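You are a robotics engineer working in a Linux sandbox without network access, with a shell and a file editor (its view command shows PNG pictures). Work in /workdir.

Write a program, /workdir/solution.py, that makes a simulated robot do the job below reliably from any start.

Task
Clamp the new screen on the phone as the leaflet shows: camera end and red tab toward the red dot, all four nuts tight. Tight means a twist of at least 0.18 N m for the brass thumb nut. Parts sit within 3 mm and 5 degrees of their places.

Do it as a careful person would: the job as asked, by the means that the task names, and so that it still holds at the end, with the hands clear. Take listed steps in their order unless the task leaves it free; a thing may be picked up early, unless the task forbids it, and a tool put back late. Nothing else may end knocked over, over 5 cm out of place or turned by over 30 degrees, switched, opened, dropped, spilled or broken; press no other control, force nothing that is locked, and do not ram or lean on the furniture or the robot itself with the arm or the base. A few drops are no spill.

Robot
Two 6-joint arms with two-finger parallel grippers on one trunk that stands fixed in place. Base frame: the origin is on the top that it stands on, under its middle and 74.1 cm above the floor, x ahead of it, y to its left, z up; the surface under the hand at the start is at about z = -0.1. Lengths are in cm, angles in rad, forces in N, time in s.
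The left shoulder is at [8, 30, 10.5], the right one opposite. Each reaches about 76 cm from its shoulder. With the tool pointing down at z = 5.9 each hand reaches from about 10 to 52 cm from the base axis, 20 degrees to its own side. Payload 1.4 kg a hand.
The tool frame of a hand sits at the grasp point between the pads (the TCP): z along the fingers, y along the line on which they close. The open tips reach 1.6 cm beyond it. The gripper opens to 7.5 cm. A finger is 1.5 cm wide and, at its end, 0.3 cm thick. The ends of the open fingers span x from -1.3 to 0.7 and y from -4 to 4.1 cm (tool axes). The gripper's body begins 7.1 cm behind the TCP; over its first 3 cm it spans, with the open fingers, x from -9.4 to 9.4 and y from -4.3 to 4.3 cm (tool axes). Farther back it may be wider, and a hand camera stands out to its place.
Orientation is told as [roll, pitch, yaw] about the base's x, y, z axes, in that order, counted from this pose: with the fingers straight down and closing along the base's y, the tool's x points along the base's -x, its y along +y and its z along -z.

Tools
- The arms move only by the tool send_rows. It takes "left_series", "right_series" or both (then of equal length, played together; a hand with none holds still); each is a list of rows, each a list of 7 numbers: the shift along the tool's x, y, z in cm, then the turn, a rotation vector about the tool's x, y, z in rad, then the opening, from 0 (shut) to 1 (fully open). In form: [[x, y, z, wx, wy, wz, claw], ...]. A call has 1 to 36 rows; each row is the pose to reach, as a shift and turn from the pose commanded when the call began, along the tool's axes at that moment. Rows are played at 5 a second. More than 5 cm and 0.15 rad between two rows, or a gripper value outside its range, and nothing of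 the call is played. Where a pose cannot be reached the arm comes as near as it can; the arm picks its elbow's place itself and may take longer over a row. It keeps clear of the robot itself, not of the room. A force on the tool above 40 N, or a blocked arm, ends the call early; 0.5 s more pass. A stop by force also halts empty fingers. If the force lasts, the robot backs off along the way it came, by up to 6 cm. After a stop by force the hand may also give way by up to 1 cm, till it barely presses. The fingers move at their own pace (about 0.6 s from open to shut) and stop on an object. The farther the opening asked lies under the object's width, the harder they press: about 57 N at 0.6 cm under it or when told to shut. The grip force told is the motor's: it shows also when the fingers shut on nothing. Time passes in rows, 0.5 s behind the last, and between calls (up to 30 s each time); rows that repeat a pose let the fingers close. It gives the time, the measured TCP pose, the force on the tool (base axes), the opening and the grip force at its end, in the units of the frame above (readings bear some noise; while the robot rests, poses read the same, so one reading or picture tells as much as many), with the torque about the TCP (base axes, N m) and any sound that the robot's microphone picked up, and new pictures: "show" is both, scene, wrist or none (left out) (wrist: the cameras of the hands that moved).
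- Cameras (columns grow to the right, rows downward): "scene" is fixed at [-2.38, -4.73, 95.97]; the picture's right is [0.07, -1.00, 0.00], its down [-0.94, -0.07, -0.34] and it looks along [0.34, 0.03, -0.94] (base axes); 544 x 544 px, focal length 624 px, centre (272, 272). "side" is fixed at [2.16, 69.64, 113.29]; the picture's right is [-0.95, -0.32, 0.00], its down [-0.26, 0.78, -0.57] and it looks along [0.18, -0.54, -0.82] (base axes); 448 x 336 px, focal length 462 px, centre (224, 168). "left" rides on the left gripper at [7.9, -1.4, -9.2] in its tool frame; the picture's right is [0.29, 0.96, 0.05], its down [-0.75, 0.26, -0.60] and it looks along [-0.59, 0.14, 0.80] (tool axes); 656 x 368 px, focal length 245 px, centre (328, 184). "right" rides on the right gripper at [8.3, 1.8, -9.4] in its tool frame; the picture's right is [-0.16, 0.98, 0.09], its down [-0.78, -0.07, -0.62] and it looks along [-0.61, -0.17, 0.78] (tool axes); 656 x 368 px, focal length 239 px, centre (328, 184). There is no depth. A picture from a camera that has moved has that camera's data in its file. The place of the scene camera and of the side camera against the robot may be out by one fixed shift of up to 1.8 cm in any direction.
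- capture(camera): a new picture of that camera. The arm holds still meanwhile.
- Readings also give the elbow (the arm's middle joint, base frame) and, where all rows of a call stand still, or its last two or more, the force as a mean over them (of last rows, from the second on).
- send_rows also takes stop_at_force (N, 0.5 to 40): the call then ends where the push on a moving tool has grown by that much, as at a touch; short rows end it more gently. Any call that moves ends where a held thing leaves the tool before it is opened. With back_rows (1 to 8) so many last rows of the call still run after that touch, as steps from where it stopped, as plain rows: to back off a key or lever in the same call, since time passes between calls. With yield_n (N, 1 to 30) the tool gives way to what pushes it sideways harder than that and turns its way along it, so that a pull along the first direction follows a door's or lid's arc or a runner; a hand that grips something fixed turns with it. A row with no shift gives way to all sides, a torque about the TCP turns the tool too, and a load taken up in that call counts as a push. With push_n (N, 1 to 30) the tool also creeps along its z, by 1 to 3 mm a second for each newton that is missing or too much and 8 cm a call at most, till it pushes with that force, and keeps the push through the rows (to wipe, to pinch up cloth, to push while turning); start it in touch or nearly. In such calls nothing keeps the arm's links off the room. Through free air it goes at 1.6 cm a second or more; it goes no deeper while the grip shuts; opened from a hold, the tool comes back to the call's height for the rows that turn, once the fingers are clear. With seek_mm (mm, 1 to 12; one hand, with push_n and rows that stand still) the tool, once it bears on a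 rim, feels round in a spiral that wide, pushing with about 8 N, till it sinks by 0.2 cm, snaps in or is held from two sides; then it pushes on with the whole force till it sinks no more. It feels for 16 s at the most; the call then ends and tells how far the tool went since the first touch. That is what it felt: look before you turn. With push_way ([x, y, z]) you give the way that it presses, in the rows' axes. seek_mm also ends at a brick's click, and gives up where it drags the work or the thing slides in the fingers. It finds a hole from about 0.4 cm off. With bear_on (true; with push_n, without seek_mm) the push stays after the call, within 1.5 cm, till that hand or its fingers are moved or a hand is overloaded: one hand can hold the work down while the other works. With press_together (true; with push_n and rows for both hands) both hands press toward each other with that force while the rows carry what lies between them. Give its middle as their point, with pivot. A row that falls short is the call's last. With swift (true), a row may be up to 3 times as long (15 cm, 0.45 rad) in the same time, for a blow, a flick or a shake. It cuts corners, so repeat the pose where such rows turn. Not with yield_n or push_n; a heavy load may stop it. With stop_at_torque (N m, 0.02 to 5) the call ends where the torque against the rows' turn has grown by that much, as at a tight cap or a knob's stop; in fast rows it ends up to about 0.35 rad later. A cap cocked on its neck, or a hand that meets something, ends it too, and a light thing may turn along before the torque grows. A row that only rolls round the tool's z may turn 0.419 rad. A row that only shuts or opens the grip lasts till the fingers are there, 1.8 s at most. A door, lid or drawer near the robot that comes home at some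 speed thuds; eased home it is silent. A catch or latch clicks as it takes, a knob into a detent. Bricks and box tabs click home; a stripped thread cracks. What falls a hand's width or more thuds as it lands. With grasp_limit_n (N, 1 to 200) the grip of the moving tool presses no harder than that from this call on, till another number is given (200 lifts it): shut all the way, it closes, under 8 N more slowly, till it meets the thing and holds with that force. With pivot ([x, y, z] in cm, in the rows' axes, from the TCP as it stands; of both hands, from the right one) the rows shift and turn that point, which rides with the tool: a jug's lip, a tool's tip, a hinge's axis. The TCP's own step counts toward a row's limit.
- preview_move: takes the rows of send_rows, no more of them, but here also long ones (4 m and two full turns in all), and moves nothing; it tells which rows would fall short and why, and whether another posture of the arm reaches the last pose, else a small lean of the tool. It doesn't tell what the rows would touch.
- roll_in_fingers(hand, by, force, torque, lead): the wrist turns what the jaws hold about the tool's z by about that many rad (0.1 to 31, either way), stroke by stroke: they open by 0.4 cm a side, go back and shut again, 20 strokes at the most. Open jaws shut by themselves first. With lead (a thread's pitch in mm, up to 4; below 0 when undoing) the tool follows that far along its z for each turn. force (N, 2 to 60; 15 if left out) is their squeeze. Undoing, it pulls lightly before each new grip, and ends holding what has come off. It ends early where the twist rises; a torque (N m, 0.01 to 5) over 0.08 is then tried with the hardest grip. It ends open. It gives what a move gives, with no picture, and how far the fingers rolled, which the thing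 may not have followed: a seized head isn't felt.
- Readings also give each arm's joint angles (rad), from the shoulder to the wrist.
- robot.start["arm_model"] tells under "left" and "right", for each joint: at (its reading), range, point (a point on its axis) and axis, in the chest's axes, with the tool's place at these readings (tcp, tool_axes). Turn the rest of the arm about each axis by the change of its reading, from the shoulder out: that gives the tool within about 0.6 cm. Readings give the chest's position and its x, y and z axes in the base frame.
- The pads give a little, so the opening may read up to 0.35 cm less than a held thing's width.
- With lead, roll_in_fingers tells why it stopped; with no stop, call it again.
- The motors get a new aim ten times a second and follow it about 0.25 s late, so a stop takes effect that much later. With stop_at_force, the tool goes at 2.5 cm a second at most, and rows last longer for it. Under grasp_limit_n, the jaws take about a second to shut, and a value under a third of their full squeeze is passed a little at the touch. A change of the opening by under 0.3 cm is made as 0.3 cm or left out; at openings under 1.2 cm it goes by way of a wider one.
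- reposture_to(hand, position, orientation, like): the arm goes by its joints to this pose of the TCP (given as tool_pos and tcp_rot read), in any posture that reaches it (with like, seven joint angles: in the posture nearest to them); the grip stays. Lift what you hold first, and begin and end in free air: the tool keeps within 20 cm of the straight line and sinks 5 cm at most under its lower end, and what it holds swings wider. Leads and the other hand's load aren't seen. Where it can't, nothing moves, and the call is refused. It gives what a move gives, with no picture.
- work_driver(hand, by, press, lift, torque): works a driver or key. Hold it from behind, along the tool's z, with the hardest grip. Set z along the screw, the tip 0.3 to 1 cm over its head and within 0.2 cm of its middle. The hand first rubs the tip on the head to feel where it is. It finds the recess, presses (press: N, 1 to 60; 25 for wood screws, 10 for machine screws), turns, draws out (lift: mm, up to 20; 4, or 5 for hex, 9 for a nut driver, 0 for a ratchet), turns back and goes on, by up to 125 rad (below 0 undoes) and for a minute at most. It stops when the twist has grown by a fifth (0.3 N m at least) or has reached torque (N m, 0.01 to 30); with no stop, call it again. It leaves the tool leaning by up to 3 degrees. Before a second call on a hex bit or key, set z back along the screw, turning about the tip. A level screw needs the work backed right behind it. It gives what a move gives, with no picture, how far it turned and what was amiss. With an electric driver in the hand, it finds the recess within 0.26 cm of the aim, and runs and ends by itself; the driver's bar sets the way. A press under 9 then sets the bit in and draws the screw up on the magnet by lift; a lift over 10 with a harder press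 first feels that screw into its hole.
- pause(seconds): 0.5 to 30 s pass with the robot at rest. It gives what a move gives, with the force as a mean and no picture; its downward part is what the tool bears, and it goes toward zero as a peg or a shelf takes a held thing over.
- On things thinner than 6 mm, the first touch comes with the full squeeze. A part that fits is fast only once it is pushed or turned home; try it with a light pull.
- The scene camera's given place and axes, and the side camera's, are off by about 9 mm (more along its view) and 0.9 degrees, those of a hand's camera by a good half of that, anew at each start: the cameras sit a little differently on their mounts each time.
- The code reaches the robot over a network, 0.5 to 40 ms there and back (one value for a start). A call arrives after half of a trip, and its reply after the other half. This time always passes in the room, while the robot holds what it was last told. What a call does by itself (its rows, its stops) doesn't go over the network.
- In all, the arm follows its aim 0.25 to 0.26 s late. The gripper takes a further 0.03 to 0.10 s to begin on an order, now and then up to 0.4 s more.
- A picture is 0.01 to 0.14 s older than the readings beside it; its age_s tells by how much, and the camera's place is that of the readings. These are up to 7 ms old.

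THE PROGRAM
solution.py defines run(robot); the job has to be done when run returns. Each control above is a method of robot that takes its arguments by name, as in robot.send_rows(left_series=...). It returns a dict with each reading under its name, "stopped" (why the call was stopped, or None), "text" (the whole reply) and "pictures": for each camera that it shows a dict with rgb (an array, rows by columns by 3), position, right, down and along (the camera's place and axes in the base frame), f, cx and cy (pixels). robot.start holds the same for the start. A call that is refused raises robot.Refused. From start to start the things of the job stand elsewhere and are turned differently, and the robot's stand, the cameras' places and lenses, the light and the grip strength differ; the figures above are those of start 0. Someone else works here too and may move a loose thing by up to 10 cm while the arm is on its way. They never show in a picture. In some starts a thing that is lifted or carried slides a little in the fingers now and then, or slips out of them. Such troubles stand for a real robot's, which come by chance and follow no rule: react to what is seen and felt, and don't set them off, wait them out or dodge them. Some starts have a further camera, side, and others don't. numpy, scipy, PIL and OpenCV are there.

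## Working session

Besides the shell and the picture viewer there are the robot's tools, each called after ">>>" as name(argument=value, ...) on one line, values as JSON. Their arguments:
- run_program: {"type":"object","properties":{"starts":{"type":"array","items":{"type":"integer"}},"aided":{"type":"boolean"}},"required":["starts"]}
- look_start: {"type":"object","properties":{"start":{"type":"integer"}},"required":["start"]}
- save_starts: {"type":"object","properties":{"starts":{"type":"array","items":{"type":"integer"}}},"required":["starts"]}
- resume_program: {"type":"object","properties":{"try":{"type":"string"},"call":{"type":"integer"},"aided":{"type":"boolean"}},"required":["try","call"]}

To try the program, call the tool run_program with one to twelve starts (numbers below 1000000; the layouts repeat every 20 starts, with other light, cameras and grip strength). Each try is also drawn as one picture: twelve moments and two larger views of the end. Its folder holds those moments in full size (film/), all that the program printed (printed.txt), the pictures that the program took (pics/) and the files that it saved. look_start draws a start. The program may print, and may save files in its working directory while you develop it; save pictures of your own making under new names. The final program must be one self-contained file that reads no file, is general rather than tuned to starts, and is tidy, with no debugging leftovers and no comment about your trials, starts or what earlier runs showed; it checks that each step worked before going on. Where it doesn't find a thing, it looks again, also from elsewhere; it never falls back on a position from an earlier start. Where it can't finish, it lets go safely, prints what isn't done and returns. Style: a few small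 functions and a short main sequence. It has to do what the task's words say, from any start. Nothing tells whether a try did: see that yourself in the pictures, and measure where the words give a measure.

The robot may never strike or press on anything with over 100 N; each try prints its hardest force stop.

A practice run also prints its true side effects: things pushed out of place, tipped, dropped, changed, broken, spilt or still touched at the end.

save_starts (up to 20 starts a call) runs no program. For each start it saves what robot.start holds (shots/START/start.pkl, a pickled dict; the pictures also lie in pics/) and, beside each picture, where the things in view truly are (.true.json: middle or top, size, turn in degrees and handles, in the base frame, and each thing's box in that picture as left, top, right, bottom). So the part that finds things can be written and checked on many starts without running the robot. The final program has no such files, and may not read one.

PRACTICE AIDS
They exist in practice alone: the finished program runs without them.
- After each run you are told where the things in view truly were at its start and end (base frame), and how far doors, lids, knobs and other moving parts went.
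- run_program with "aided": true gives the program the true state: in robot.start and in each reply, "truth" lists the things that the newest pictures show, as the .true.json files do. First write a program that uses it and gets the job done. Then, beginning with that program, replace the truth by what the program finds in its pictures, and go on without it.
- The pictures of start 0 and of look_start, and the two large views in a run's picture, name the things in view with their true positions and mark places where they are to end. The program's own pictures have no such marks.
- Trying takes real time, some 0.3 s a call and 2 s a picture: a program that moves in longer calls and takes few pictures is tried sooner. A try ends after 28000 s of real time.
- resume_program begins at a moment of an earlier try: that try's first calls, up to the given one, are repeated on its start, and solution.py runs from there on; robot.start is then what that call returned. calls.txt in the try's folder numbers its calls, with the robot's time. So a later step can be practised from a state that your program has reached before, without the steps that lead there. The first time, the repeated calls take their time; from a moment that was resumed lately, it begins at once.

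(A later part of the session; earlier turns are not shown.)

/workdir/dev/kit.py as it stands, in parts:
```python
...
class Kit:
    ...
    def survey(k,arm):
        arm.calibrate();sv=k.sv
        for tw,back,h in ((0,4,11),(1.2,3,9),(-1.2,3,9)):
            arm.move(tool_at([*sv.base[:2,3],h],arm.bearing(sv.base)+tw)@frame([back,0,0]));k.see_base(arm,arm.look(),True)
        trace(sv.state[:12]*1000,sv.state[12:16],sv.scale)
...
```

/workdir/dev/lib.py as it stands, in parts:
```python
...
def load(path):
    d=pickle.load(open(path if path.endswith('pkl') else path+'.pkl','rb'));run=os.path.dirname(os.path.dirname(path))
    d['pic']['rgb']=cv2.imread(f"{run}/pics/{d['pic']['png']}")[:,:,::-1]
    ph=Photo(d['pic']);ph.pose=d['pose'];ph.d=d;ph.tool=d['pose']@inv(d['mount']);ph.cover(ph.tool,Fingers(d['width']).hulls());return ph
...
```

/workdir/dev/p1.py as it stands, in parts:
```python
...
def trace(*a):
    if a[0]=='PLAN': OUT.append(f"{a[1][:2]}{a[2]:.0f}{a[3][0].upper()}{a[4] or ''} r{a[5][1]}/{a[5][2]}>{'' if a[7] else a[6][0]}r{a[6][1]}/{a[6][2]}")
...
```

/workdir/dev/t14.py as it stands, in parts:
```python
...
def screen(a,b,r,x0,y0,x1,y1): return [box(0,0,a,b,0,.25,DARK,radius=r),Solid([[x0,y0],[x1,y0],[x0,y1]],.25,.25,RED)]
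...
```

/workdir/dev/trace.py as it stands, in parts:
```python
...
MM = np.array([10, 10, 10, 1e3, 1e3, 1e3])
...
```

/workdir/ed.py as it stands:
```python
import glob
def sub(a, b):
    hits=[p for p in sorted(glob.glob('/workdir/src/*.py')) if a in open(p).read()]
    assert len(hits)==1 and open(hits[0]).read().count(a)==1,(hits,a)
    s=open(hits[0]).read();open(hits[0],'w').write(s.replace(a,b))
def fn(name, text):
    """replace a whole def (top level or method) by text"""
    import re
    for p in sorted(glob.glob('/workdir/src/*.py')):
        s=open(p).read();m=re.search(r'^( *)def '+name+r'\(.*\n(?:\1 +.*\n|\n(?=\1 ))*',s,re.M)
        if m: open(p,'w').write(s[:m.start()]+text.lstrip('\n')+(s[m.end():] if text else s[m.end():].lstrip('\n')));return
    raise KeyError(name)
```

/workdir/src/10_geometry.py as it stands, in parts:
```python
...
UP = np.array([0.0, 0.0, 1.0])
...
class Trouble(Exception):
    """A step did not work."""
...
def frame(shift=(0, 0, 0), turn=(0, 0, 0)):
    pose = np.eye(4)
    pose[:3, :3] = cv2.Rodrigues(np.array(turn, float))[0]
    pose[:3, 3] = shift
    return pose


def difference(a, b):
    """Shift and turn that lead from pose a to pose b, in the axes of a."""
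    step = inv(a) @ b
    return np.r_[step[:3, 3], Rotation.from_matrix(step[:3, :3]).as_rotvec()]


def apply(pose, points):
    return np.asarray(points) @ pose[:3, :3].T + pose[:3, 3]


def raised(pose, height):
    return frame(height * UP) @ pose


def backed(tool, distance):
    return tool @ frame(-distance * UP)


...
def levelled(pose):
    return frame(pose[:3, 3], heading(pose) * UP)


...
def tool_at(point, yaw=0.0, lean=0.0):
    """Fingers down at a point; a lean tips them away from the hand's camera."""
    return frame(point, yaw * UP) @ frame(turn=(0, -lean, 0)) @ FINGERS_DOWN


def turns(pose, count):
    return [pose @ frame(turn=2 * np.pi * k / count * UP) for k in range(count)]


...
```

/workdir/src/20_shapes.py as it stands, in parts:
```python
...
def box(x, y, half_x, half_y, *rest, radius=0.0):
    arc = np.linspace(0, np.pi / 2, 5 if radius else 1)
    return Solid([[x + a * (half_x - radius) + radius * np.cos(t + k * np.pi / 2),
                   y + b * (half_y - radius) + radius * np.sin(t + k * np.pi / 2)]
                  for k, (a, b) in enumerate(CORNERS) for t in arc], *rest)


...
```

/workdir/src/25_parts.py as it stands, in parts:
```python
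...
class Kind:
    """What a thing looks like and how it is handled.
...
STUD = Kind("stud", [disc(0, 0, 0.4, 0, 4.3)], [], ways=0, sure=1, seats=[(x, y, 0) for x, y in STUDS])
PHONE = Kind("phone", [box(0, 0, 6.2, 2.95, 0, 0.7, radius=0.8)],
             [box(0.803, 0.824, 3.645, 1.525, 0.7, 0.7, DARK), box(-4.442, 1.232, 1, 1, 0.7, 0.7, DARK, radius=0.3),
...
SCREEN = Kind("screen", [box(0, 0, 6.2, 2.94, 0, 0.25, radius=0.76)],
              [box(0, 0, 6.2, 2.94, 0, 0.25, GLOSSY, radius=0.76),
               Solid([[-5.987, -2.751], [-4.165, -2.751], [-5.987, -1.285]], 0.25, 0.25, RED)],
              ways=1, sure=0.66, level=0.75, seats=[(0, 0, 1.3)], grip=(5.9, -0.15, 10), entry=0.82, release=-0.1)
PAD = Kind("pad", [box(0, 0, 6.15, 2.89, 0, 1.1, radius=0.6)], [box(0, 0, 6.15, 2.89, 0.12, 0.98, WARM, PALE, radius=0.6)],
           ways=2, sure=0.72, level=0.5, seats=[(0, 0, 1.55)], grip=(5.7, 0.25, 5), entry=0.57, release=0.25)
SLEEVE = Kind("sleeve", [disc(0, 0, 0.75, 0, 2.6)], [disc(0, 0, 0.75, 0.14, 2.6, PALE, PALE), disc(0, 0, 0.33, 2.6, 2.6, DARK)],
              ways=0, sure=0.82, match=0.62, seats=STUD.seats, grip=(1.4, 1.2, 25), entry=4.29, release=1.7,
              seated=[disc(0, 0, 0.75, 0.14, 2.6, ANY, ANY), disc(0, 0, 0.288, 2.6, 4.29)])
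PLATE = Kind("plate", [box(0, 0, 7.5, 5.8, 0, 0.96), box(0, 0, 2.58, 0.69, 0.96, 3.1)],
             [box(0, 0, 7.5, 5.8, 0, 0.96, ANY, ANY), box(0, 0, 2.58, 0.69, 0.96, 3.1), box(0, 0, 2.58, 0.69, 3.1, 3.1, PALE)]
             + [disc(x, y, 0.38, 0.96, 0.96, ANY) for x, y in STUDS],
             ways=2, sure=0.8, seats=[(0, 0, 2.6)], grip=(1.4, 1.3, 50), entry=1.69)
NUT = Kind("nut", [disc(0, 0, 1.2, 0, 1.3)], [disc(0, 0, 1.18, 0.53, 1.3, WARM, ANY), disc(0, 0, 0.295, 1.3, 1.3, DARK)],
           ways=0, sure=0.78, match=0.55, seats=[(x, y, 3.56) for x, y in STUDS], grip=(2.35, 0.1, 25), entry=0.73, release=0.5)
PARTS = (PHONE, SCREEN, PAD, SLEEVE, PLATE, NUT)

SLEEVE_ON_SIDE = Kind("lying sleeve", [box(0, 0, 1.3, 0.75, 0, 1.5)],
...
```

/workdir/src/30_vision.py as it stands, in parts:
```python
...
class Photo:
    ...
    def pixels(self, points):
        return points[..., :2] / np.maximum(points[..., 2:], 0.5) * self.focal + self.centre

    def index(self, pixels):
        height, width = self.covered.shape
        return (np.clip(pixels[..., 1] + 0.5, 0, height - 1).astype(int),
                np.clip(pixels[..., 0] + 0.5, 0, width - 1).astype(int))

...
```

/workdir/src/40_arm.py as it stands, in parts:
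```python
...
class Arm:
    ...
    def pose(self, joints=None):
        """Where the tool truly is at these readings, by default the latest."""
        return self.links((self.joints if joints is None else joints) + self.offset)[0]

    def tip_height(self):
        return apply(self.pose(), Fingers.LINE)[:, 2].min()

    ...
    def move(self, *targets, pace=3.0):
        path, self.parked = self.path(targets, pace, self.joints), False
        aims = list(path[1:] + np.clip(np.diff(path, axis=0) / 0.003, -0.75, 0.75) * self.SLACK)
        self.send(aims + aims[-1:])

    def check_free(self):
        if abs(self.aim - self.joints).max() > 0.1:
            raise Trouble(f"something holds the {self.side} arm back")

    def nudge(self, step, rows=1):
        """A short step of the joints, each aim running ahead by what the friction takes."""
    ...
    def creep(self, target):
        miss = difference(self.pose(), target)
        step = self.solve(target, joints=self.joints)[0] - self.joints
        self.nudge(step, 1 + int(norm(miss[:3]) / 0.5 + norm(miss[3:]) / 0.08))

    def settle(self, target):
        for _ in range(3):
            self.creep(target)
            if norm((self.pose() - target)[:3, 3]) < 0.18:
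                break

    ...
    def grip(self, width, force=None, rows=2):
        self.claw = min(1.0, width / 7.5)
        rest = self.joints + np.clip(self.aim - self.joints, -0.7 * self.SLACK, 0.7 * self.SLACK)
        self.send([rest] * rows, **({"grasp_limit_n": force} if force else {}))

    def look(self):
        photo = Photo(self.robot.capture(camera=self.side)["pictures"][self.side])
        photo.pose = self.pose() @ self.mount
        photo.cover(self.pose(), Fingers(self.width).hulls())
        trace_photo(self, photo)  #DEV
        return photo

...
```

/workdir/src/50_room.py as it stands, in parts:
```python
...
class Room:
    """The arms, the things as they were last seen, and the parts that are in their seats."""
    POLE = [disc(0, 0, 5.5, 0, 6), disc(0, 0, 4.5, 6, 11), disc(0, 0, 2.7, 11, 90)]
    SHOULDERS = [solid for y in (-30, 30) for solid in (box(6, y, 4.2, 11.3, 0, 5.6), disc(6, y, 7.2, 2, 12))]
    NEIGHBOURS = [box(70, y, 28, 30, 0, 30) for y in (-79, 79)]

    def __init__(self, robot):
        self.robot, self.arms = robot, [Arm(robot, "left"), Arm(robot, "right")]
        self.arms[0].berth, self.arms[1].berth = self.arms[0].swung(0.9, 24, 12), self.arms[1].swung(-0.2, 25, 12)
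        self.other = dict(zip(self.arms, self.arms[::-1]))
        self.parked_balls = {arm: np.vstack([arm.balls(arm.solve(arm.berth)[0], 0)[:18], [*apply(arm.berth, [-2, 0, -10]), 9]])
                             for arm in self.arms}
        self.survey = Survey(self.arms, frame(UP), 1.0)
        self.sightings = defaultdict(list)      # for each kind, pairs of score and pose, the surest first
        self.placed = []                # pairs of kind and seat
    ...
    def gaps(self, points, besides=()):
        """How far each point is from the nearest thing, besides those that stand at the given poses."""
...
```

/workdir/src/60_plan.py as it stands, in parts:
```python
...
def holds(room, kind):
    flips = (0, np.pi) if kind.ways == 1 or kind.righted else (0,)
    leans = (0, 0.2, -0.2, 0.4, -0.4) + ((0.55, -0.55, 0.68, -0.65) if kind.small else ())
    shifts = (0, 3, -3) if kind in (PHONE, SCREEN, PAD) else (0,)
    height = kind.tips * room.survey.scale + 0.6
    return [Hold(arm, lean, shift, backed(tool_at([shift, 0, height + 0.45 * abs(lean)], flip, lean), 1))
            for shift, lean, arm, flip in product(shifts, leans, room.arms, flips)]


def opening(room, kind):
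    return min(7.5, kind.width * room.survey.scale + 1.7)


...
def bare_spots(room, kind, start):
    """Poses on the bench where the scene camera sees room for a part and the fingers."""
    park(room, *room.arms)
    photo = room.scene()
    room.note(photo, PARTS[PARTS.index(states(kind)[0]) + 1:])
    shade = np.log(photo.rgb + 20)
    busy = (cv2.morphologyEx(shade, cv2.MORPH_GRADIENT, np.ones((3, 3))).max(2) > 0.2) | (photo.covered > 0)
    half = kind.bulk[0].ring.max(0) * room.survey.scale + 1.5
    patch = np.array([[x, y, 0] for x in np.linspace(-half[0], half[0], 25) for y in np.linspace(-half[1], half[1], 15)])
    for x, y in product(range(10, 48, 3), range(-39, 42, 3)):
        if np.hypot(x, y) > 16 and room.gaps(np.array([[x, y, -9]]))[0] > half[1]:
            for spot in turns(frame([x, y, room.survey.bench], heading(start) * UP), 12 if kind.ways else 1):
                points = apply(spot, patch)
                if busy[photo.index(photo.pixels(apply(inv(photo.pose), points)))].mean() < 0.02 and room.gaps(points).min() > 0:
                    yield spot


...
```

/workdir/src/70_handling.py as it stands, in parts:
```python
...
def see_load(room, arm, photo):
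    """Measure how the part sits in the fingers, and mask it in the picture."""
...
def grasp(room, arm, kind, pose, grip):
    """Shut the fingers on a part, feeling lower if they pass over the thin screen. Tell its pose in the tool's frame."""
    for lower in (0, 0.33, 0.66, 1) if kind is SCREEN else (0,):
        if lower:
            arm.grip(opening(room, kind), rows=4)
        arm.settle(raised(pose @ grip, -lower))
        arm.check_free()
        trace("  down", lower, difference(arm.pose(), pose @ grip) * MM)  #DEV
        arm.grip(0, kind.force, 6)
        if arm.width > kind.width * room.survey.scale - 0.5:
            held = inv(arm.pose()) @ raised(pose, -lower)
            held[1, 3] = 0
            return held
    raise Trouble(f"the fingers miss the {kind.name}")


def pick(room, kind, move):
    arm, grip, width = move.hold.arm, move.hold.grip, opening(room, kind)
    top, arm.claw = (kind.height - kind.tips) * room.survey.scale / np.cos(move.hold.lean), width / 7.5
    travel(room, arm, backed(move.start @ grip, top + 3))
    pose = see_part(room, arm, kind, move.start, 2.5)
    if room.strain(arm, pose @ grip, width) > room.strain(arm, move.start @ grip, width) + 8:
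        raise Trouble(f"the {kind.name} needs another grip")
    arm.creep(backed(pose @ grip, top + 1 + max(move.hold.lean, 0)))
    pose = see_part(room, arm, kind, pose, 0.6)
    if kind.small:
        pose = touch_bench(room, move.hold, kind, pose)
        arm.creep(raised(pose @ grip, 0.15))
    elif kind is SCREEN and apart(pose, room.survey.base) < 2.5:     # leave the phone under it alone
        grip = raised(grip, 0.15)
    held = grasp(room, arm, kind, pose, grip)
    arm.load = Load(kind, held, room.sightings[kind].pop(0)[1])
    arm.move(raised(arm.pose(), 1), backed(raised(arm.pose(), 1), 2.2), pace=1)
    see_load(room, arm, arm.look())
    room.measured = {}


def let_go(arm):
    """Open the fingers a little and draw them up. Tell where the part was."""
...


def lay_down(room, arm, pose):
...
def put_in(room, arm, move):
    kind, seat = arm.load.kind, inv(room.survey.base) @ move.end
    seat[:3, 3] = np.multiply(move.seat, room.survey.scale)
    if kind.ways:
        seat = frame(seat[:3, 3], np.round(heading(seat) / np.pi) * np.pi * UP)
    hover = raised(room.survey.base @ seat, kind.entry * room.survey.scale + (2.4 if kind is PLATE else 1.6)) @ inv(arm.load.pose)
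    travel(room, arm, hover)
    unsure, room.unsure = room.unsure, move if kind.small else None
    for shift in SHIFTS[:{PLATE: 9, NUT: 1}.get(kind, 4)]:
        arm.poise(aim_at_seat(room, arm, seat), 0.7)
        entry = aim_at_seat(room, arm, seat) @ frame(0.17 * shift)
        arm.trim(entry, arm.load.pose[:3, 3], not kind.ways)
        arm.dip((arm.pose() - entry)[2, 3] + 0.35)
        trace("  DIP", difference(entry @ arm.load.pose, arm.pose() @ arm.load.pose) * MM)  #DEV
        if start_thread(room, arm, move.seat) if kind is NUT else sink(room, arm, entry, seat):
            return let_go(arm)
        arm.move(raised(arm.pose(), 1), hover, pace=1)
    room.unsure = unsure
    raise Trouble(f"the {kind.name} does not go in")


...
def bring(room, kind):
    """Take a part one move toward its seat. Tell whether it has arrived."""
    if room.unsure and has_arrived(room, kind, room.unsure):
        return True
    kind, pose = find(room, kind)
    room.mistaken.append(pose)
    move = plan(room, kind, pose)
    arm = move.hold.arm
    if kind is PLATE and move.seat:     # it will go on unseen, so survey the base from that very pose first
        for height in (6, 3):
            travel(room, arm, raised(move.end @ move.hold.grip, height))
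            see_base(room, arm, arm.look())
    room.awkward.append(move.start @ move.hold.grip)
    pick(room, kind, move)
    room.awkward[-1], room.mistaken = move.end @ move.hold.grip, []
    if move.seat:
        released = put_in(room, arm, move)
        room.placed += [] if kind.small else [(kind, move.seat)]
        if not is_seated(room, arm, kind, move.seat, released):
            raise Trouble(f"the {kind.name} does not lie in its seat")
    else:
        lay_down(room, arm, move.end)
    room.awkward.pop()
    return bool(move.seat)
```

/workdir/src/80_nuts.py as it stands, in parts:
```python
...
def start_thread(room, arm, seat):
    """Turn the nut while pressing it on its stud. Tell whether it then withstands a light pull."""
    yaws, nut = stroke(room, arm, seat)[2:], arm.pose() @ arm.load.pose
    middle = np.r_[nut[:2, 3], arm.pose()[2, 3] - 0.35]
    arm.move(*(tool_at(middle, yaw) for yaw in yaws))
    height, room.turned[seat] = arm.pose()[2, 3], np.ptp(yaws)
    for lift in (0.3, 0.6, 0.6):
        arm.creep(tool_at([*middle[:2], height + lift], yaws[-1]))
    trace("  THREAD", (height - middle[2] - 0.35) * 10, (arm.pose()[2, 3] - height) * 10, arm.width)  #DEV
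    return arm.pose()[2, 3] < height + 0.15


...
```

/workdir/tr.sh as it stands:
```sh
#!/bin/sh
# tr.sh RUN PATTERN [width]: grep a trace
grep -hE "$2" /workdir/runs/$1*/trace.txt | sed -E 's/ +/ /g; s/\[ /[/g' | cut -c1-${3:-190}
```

```bash
cd /workdir && cat > /tmp/e.py <<'E'
from ed import *
fn("check_free",'''
    def check_free(self):
        if norm(difference(self.pose(), self.pose(self.aim)) * [1, 1, 1, 30, 30, 30]) > 5:
            raise Trouble(f"something holds the {self.side} arm back")
''')
sub('''PHONE = Kind("phone",''','''RAIL = Kind("rail", [box(0, 0, 4.5, 2.4, 0, 1.5)], [], ways=2, sure=1)      # some flat parts are laid out on one
PHONE = Kind("phone",''')
sub('''PARTS = (PHONE, SCREEN, PAD, SLEEVE, PLATE, NUT)
''','''FLAT = (PHONE, SCREEN, PAD)
PARTS = (*FLAT, SLEEVE, PLATE, NUT)
''')
sub("if kind in (PHONE, SCREEN, PAD) else (0,)","if kind in FLAT else (0,)")
sub('''                points = apply(spot, patch)
                if busy[photo.index(photo.pixels(apply(inv(photo.pose), points)))].mean() < 0.02 and room.gaps(points).min() > 0:
''','''                points = apply(spot, patch)
                bare = busy[photo.index(photo.pixels(apply(inv(photo.pose), points)))].mean() < 0.02
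                if bare and room.gaps(points).min() > 0 and points[:, 1].max() < room.LEFT_EDGE:
''')
sub('''    NEIGHBOURS = [box(70, y, 28, 30, 0, 30) for y in (-79, 79)]
''','''    NEIGHBOURS = [box(70, y, 28, 30, 0, 30) for y in (-79, 79)]
    LEFT_EDGE = 28                      # beyond this y, the bench is someone else's
''')
fn("grasp",'''
def draw_off(room, arm, kind, pose):
    """With the fingertips on top of it, slide a flat part away from what leaves no room for a finger beside it."""
    rim = apply(pose, kind.bulk[0].marks * room.survey.scale) - 9 * UP
    way = max((turned[:3, 0] for turned in turns(levelled(pose), 8)),
              key=lambda way: np.minimum(room.gaps(rim + 3 * way, [pose]), 3).sum())
    tool = frame(pose[:3, 3] + way - apply(arm.pose(), 1.6 * UP)) @ arm.pose()
    arm.move(raised(arm.pose(), 2), pace=1)
    arm.grip(2, 50, 4)
    arm.settle(raised(tool, 2.5))
    arm.lower(raised(tool, -1.5))
    arm.move(frame(3.5 * way - 0.8 * UP) @ arm.pose(), pace=0.5)
    arm.move(raised(arm.pose(), 4), pace=1)


def grasp(room, arm, kind, pose, grip):
    """Shut the fingers on a part, feeling lower if they pass over the thin screen. Tell its pose in the tool's frame."""
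    for lower in (0, 0.33, 0.66, 1) if kind is SCREEN else (0,):
        arm.settle(raised(pose @ grip, -lower))
        trace("  down", lower, difference(arm.pose(), pose @ grip) * MM)  #DEV
        if kind in FLAT and arm.tip_height() - 0.7 > pose[2, 3] + kind.tips and pose[2, 3] < room.survey.bench + 1.1:
            draw_off(room, arm, kind, pose)
            raise Trouble(f"there was no room for a finger beside the {kind.name}")
        arm.check_free()
        arm.grip(0, kind.force, 6)
        if abs(arm.width - kind.width * room.survey.scale) < 0.5:
            held = inv(arm.pose()) @ raised(pose, -lower)
            held[1, 3] = 0
            return held
        arm.grip(opening(room, kind), rows=4)
    raise Trouble(f"the fingers miss the {kind.name}")
''')
sub("""if kind in FLAT and arm.tip_height() - 0.7 > pose[2, 3] + kind.tips and pose""","""if kind in FLAT and (arm.pose() - pose @ grip)[2, 3] > 0.7 and pose""")
sub('''    arm.move(raised(arm.pose(), 1), backed(raised(arm.pose(), 1), 2.2), pace=1)
    see_load(room, arm, arm.look())
''','''

def lift(room, arm):
    arm.move(raised(arm.pose(), 1), backed(raised(arm.pose(), 1), 2.2), pace=1)
    see_load(room, arm, arm.look())
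''')
sub('''    hover = raised(room.survey.base @ seat,''','''    if kind is SCREEN and norm(difference(room.survey.base @ seat, arm.load.origin) * [0.5, 0.5, 1, 6, 6, 3]) < 0.35:
        return let_go(arm)              # it has slipped right into its seat, and the phone might come up with it
    lift(room, arm)
    hover = raised(room.survey.base @ seat,''')
sub('''    else:
        lay_down(room, arm, move.end)''','''    else:
        lift(room, arm)
        lay_down(room, arm, move.end)''')
sub('''    for lift in (0.3, 0.6, 0.6):
        arm.creep(tool_at([*middle[:2], height + lift], yaws[-1]))''','''    for pull in (0.3, 0.6, 0.6):
        arm.creep(tool_at([*middle[:2], height + pull], yaws[-1]))''')
E
PYTHONPATH=. python3 /tmp/e.py; sed -n '/^def pick/,/^def let_go/p;/^def bring/,$p' src/70_handling.py | grep -v DEV; ./tr.sh 042_start86 'PLAN scr|see scr|TROUBLE|sweep screen \[\(' 130 | tail -32 | uniq -f2 | head -30
```

```text
def pick(room, kind, move):
    arm, grip, width = move.hold.arm, move.hold.grip, opening(room, kind)
    top, arm.claw = (kind.height - kind.tips) * room.survey.scale / np.cos(move.hold.lean), width / 7.5
    travel(room, arm, backed(move.start @ grip, top + 3))
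    pose = see_part(room, arm, kind, move.start, 2.5)
    if room.strain(arm, pose @ grip, width) > room.strain(arm, move.start @ grip, width) + 8:
        raise Trouble(f"the {kind.name} needs another grip")
    arm.creep(backed(pose @ grip, top + 1 + max(move.hold.lean, 0)))
    pose = see_part(room, arm, kind, pose, 0.6)
    if kind.small:
        pose = touch_bench(room, move.hold, kind, pose)
        arm.creep(raised(pose @ grip, 0.15))
    elif kind is SCREEN and apart(pose, room.survey.base) < 2.5:     # leave the phone under it alone
        grip = raised(grip, 0.15)
    held = grasp(room, arm, kind, pose, grip)
    arm.load = Load(kind, held, room.sightings[kind].pop(0)[1])


def lift(room, arm):
    arm.move(raised(arm.pose(), 1), backed(raised(arm.pose(), 1), 2.2), pace=1)
    see_load(room, arm, arm.look())
    room.measured = {}


def let_go(arm):
def bring(room, kind):
    """Take a part one move toward its seat. Tell whether it has arrived."""
    if room.unsure and has_arrived(room, kind, room.unsure):
        return True
    kind, pose = find(room, kind)
    room.mistaken.append(pose)
    move = plan(room, kind, pose)
    arm = move.hold.arm
    if kind is PLATE and move.seat:     # it will go on unseen, so survey the base from that very pose first
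        for height in (6, 3):
            travel(room, arm, raised(move.end @ move.hold.grip, height))
            see_base(room, arm, arm.look())
    room.awkward.append(move.start @ move.hold.grip)
    pick(room, kind, move)
    room.awkward[-1], room.mistaken = move.end @ move.hold.grip, []
    if move.seat:
        released = put_in(room, arm, move)
        room.placed += [] if kind.small else [(kind, move.seat)]
        if not is_seated(room, arm, kind, move.seat, released):
            raise Trouble(f"the {kind.name} does not lie in its seat")
    else:
        lift(room, arm)
        lay_down(room, arm, move.end)
    room.awkward.pop()
    return bool(move.seat)


[215 271s] see screen 0.794 117 [0.79] [-0.08 -0.03 -0.37 1.94 1.02 1.93] [([19.0, 10.6, -0.5], -108.0, 180)]
[231 291s] PLAN screen 6.888 right 0 ([37.1, -24.1], 32, -1.5) ([28.1, 2.6], 39, 0.3) (0, 0, 1.3)
[233 299s] see screen 0.765 115 [0.77] [0.11 0.59 -0.79 14.09 3.47 -0.26] [([37.2, -24.2, -0.5], -76.0, 180)]
[235 301s] see screen 0.764 120 [0.76] [0.25 0.01 -0.19 -1.45 1.4 0.29] [([37.2, -24.2, -0.5], -76.0, 180)]
[243 312s] TROUBLE DROP left the tool 
[249 320s] sweep screen [(0.58, [35.9, -21.4])]
[250 320s] sweep screen [(0.57, [36.2, -21.4])]
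[252 324s] sweep screen [(0.59, [35.0, -21.4])]
[257 331s] sweep screen [(0.56, [35.9, -21.4])]
[264 350s] sweep screen [(0.56, [36.0, 14.3])]
[269 359s] sweep screen [(0.59, [35.9, -21.4])]
[273 366s] sweep screen [(0.57, [35.9, -21.4])]
[284 387s] sweep screen [(0.65, [35.2, -21.2])]
[289 396s] sweep screen [(0.59, [35.9, -21.4])]
[292 405s] sweep screen [(0.66, [35.7, -21.2]), (0.58, [30.9, 4.9])]
[313 452s] TROUBLE no screen is to be seen 
[318 459s] sweep screen [(0.57, [35.0, -21.4])]
[335 494s] sweep screen [(0.57, [36.2, -21.4])]
[339 501s] sweep screen [(0.6, [35.9, -21.4])]
[347 514s] sweep screen [(0.61, [35.9, -21.4])]
[350 522s] sweep screen [(0.64, [35.2, -21.2])]
[355 531s] sweep screen [(0.57, [35.9, -21.4])]
[358 540s] sweep screen [(0.61, [35.7, -20.9]), (0.59, [30.9, 4.9])]
[363 549s] sweep screen [(0.58, [35.9, -21.4])]
[371 572s] sweep screen [(0.59, [35.9, -21.4])]
[379 587s] sweep screen [(0.61, [35.9, -21.4])]
[379 587s] TROUBLE no screen is to be seen 
[382 590s] sweep screen [(0.58, [36.2, -21.4])]
[384 594s] sweep screen [(0.68, [35.3, -21.4])]
[384 594s] PLAN screen 9.928 right 0.4 ([35.3, -21.4], 31, 1.8) ([28.1, 2.6], 39, 0.3) (0, 0, 1.3)
```

```bash
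cd /workdir && wc -l src/* && cat src/50_room.py && cat src/60_plan.py
```

```text
   96 src/10_geometry.py
  137 src/20_shapes.py
   84 src/25_parts.py
  118 src/30_vision.py
   31 src/35_finder.py
  249 src/40_arm.py
   43 src/45_survey.py
  116 src/50_room.py
  110 src/55_travel.py
  133 src/60_plan.py
  274 src/70_handling.py
   70 src/80_nuts.py
   53 src/90_run.py
 1514 total
# ---------------------------------------------------------------- what stands where

class Room:
    """The arms, the things as they were last seen, and the parts that are in their seats."""
    POLE = [disc(0, 0, 5.5, 0, 6), disc(0, 0, 4.5, 6, 11), disc(0, 0, 2.7, 11, 90)]
    SHOULDERS = [solid for y in (-30, 30) for solid in (box(6, y, 4.2, 11.3, 0, 5.6), disc(6, y, 7.2, 2, 12))]
    NEIGHBOURS = [box(70, y, 28, 30, 0, 30) for y in (-79, 79)]
    LEFT_EDGE = 28                      # beyond this y, the bench is someone else's

    def __init__(self, robot):
        self.robot, self.arms = robot, [Arm(robot, "left"), Arm(robot, "right")]
        self.arms[0].berth, self.arms[1].berth = self.arms[0].swung(0.9, 24, 12), self.arms[1].swung(-0.2, 25, 12)
        self.other = dict(zip(self.arms, self.arms[::-1]))
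        self.parked_balls = {arm: np.vstack([arm.balls(arm.solve(arm.berth)[0], 0)[:18], [*apply(arm.berth, [-2, 0, -10]), 9]])
                             for arm in self.arms}
        self.survey = Survey(self.arms, frame(UP), 1.0)
        self.sightings = defaultdict(list)      # for each kind, pairs of score and pose, the surest first
        self.placed = []                # pairs of kind and seat
        self.turned = defaultdict(float)        # how far the nut in a seat has been turned
        self.tightness = {}             # and the twist that it has withstood
        self.awkward = []               # poses of the tool that have led to trouble
        self.mistaken = []              # poses where a part was sighted and could not be taken
        self.measured = {}              # for a kind, the pose in which a close view has just shown it
        self.unsure = None              # a move that may have left its part on a stud
        self.scene_error, self.untouched, self.twists = np.eye(4), None, cycle((0, 1, -1))

    def open_seats(self, kind):
        return [seat for seat in kind.seats if (kind, seat) not in self.placed]

    def seat_pose(self, seat):
        return self.survey.base @ frame(np.multiply(seat, self.survey.scale))

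    def assembly(self, shown=()):
        """The solids of the base and its parts; of those that are not shown, only what they hide counts."""
        return BASE.solids + [solid.shifted(seat) for kind, seat in self.placed
                              for solid in (kind.solids if kind in shown else kind.bulk)]

    def things(self):
        """Kind, pose and scale of all that stands in the way."""
        things = [(kind, pose) for kind, sightings in self.sightings.items() for _, pose in sightings]
        things += [(STUD, self.seat_pose(seat)) for seat in STUD.seats]
        things += [(kind, self.seat_pose(seat)) for kind, seat in self.placed if kind is PLATE]
        return [(kind, pose, 1 if kind is LEAFLET else self.survey.scale) for kind, pose in things]

    def gaps(self, points, besides=()):
        """How far each point is from the nearest thing, besides those that stand at the given poses."""
        gaps = [solid.distance(points) for solid in self.POLE + self.SHOULDERS + self.NEIGHBOURS]
        for kind, pose, scale in self.things():
            local = apply(inv(pose), np.vstack([points] + [[*other[:2, 3], -9] for other in besides])) / scale
            gap = np.min([solid.distance(local) for solid in kind.bulk], axis=0) * scale
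            if kind is LEAFLET or (gap[len(points):] > 0).all():
                gaps.append(gap[:len(points)])
        return np.min(gaps, axis=0)

    def clearance(self, arm, path, width, besides):
        balls, others = np.vstack([arm.balls(joints, width)[5:] for joints in path]), self.parked_balls[self.other[arm]]
        to_other_arm = (cdist(balls[:, :3], others[:, :3]) - others[:, 3]).min(1) - 1.5
        return (np.minimum(self.gaps(balls[:, :3], besides), to_other_arm) - balls[:, 3]).min()

    def strain(self, arm, tool, width):
        """How ill a pose of the tool suits an arm: 0 if it is reached with room to spare."""
        if abs(arm.twist(tool)) > 2.3 or tool[2, 2] > -0.75 or arm.reach(tool @ frame([-4.4, 0, -16.5])) > 61:
            return 99
        joints, miss = arm.solve(tool, 0.05)
        if miss > 1:
            return 99
        cramped, stretched = max(0, 1.5 - self.clearance(arm, [joints], width, [tool])), max(0, 0.85 - joints[2])
        tried = sum(norm(difference(tool, other) * [1, 1, 1, 10, 10, 10]) < 3 for other in self.awkward)
        return 30 * miss + 3 * arm.solve(raised(tool, 4), joints=joints)[1] + 5 * cramped ** 2 + 80 * stretched ** 2 + 3 * tried ** 2

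    def scene(self):
        photo = Photo(self.robot.capture(camera="scene")["pictures"]["scene"])
        photo.pose = self.scene_error @ photo.pose
        for arm in self.arms:
            photo.cover_balls(arm.balls(arm.joints, arm.width) * [1, 1, 1, 0.6])
        trace_photo(None, photo)  #DEV
        return photo

    def resting(self, photo, kind, pose):
        """A pose on the bench, moved along its line of sight onto the base or the plate if these are in the way."""
        ray = (photo.pose - pose)[:3, 3]
        steps = np.outer(np.arange(6, 0, -0.1), ray / ray[2])
        supports = [(other, place) for other, place, _ in self.things() if other in (BASE, PLATE) and other is not kind]
        supports += [(other, self.seat_pose(seat)) for other, seat in self.placed if not other.small]
        for step, (other, place) in product(steps, supports):
            if other.bulk[0].distance(apply(inv(place), [pose[:3, 3] + step]) / self.survey.scale) < -0.3:
                return frame(step) @ pose
        return pose

    def sight(self, photo, kind, middle, span):
        """Sweep a picture for things of a kind, leaving out what only looks like them or is already in its seat."""
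        for other, pose, scale in self.things():
            if other is LEAFLET and kind is not LEAFLET:
                photo.cover(pose, [solid.vertices() for solid in other.bulk])
            elif other is STUD and not kind.ways:
                photo.cover(pose, [disc(0, 0, 1.2, 0, 5.5).vertices() * scale])
            elif other is PLATE and kind.small:
                photo.cover(pose, [other.bulk[1].vertices() * scale])
        return sweep(photo, kind, np.r_[middle, self.survey.bench + kind.level], span, 1 if kind is LEAFLET else self.survey.scale)

    def note(self, photo, kinds, middle=(35, 0), span=48):
        """Take in where the picture shows things of these kinds; what it does not show is remembered."""
        for kind in kinds:
            found, doubtful = self.sight(photo, kind, middle, span), self.mistaken
            if kind.righted:            # what has lain there all along is hardly a fallen part
                before = self.sight(self.untouched, kind, middle, span)
                doubtful = doubtful + 2 * [pose for score, pose in before if score > kind.sure - 0.06]
            trace("  sweep", kind.name, [(round(float(s), 2), p[:2, 3].round(1).tolist()) for s, p in found if s > kind.sure - 0.1])  #DEV
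            new = [(score, self.resting(photo, kind, pose)) for score, pose in found if score > kind.sure and pose[0, 3] > -2]
            old = [(kind.sure + (0.3 if apart(pose, self.survey.base) < 7.5 else 0.05), pose) for _, pose in self.sightings[kind]
                   if all(apart(pose, other) > 2.5 for _, other in new)]
            rated = [(score - 0.04 * sum(apart(pose, other) < 2.5 for other in doubtful), pose) for score, pose in new + old]
            rated = sorted((sighting for sighting in rated if sighting[0] > kind.sure), key=lambda sighting: -sighting[0])
            self.sightings[kind] = rated[:len(self.open_seats(kind))]


# ---------------------------------------------------------------- choosing an arm and a grip

Hold = namedtuple("Hold", "arm lean shift grip")        # grip: the pose of the tool on the part, shifted off its middle
Move = namedtuple("Move", "hold start end seat")        # without a seat, the part is laid down to be taken anew


def holds(room, kind):
    flips = (0, np.pi) if kind.ways == 1 or kind.righted else (0,)
    leans = (0, 0.2, -0.2, 0.4, -0.4) + ((0.55, -0.55, 0.68, -0.65) if kind.small else ())
    shifts = (0, 3, -3) if kind in FLAT else (0,)
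    height = kind.tips * room.survey.scale + 0.6
    return [Hold(arm, lean, shift, backed(tool_at([shift, 0, height + 0.45 * abs(lean)], flip, lean), 1))
            for shift, lean, arm, flip in product(shifts, leans, room.arms, flips)]


def opening(room, kind):
    return min(7.5, kind.width * room.survey.scale + 1.7)


def stroke(room, arm, seat):
    """The yaws, from high to low, through which a hand can turn round a stud."""
    pose = raised(room.seat_pose(seat), 2.2)
    yaws = arm.bearing(pose) + np.arange(2.2, -2.3, -0.13)
    runs = groupby(yaws, lambda yaw: room.strain(arm, tool_at(pose[:3, 3], yaw), opening(room, NUT)) < 1.5)
    return max((list(run) for free, run in runs if free), key=len, default=[])


def rated_turns(room, kind, hold, pose, twist=0.0):
    """What it costs to hold a part in each of the like turns of a pose, the cheapest first."""
    def cost(tool):
        return (room.strain(hold.arm, tool, opening(room, kind)) + 6 * abs(hold.lean) + abs(hold.shift)
                + 0.5 * (abs(hold.arm.twist(tool)) - twist) ** 2 + 0.03 * abs(hold.arm.reach(tool) - 28))

    return sorted(((cost(turned @ hold.grip), turned) for turned in turns(pose, kind.ways or 16)), key=lambda offer: offer[0])


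def best_turn(*arguments):
    return rated_turns(*arguments)[0]


def best_take(room, kind, hold, start):
    """The best turn in which to take a part; near the robot's body, the robot is asked whether it would go there."""
    offers, arm = rated_turns(room, kind, hold, start), hold.arm
    inward = min((np.r_[point[:2] - start[:2, 3], 0] for point in (arm.points[0], 0 * UP)), key=norm)
    best = (np.inf, None) if norm(inward) < 19 and offers[0][0] < 60 else offers[0]
    for cost, turned in offers:
        for height in (-0.7, 1):
            if cost < min(best[0], 60):
                tool = frame(0.6 * inward / norm(inward) + height * UP) @ turned @ hold.grip
                cost += 12 * arm.shortfall(tool, opening(room, kind))
        best = cheapest([best, (cost, turned)])
    return best


def best_seat(room, kind, hold):
    """What it costs to put a part in with this hold, its pose there, and the seat."""
    offers = []
    for seat in room.open_seats(kind):
        pose = room.seat_pose(seat)
        if hold.shift or hold.lean and not kind.ways:
            offers.append((99, pose, seat))
        elif kind is NUT:
            yaws = stroke(room, hold.arm, seat)[2:] or [0]
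            offers.append((5000 / len(yaws) ** 2.5, frame(pose[:3, 3], yaws[0] * UP), seat))
        else:
            offers.append((*best_turn(room, kind, hold, pose, 0 if kind.ways else 1.4), seat))
    return cheapest(offers)


def bare_spots(room, kind, start):
    """Poses on the bench where the scene camera sees room for a part and the fingers."""
    park(room, *room.arms)
    photo = room.scene()
    room.note(photo, PARTS[PARTS.index(states(kind)[0]) + 1:])
    shade = np.log(photo.rgb + 20)
    busy = (cv2.morphologyEx(shade, cv2.MORPH_GRADIENT, np.ones((3, 3))).max(2) > 0.2) | (photo.covered > 0)
    half = kind.bulk[0].ring.max(0) * room.survey.scale + 1.5
    patch = np.array([[x, y, 0] for x in np.linspace(-half[0], half[0], 25) for y in np.linspace(-half[1], half[1], 15)])
    for x, y in product(range(10, 48, 3), range(-39, 42, 3)):
        if np.hypot(x, y) > 16 and room.gaps(np.array([[x, y, -9]]))[0] > half[1]:
            for spot in turns(frame([x, y, room.survey.bench], heading(start) * UP), 12 if kind.ways else 1):
                points = apply(spot, patch)
                bare = busy[photo.index(photo.pixels(apply(inv(photo.pose), points)))].mean() < 0.02
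                if bare and room.gaps(points).min() > 0 and points[:, 1].max() < room.LEFT_EDGE:
                    yield spot


def plan_seating(room, kind, start):
    """The best move toward a seat: straight there, or to a spot where an arm gets a better grip."""
    options = [(hold, best_take(room, kind, hold, start), best_seat(room, kind, hold)) for hold in holds(room, kind)]
    direct = cheapest((take[0] + put[0], Move(hold, take[1], *put[1:])) for hold, take, put in options)
    takers, putters = (sorted(options, key=lambda option: option[k][0])[:4 if kind.ways else 2] for k in (1, 2))
    bound = takers[0][1][0] + putters[0][2][0] + 7

    def relay(spot):
        firsts = [(hold, take, best_turn(room, kind, hold, spot)) for hold, take, _ in takers]
        cost, move = cheapest((take[0] + lay[0], Move(hold, take[1], lay[1], None)) for hold, take, lay in firsts)
        if cost < 99:
            cost += min(best_turn(room, kind, hold, spot)[0] + put[0] for hold, _, put in putters)
        return cost + 4, move

    trace("  direct", direct[0], bound)  #DEV
    if direct[0] > bound:
        spots = sorted(bare_spots(room, kind, start), key=lambda spot: apart(spot, start) + apart(spot, room.survey.base))
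        direct = cheapest([direct, cheapest(map(relay, spots), bound)])
    return direct


def plan_righting(room, kind, start):
    """The best move that tips a fallen part most of a quarter turn, or else lays it where that can be done."""
    heights = np.outer([kind.righted.height, -kind.height], UP) * room.survey.scale / 2
    tip = frame(heights[0], [0, -1.33, 0]) @ frame(heights[1])
    takers = sorted(((*best_take(room, kind, hold, start), hold) for hold in holds(room, kind)), key=lambda taker: taker[0])
    ways = [(*taker, tip) for taker in takers if taker[0] < 30 and abs(taker[2].lean) > 0.6] + [(*takers[0], np.eye(4))]

    def offers(spot):
        for cost, turned, hold, turn in ways:
            more, end = best_turn(room, states(kind)[0], hold._replace(grip=turn @ hold.grip), spot, 1.4 * (turn is not tip))
            yield cost + more + 25 * (turn is not tip), Move(hold, turned, end @ turn, None)

    spots = sorted(bare_spots(room, states(kind)[0], start),
                   key=lambda spot: apart(spot, start) - 5 * min(10, room.gaps(spot[None, :3, 3])[0]))
    return cheapest((cheapest(offers(spot)) for spot in spots[:25]), ways[0][0] + 8)


def plan(room, kind, start):
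    cost, move = (plan_righting if kind.righted else plan_seating)(room, kind, start)
    trace("PLAN", kind.name, cost, move.hold.arm.side, move.hold.lean, *[(p[:2, 3].round(1).tolist(), round(float(move.hold.arm.reach(p))), round(float(move.hold.arm.twist(p @ move.hold.grip)), 1)) for p in (move.start, move.end)], move.seat)  #DEV
    if cost > 60:
        raise Trouble(f"neither arm can get at the {kind.name}")
    return move
```

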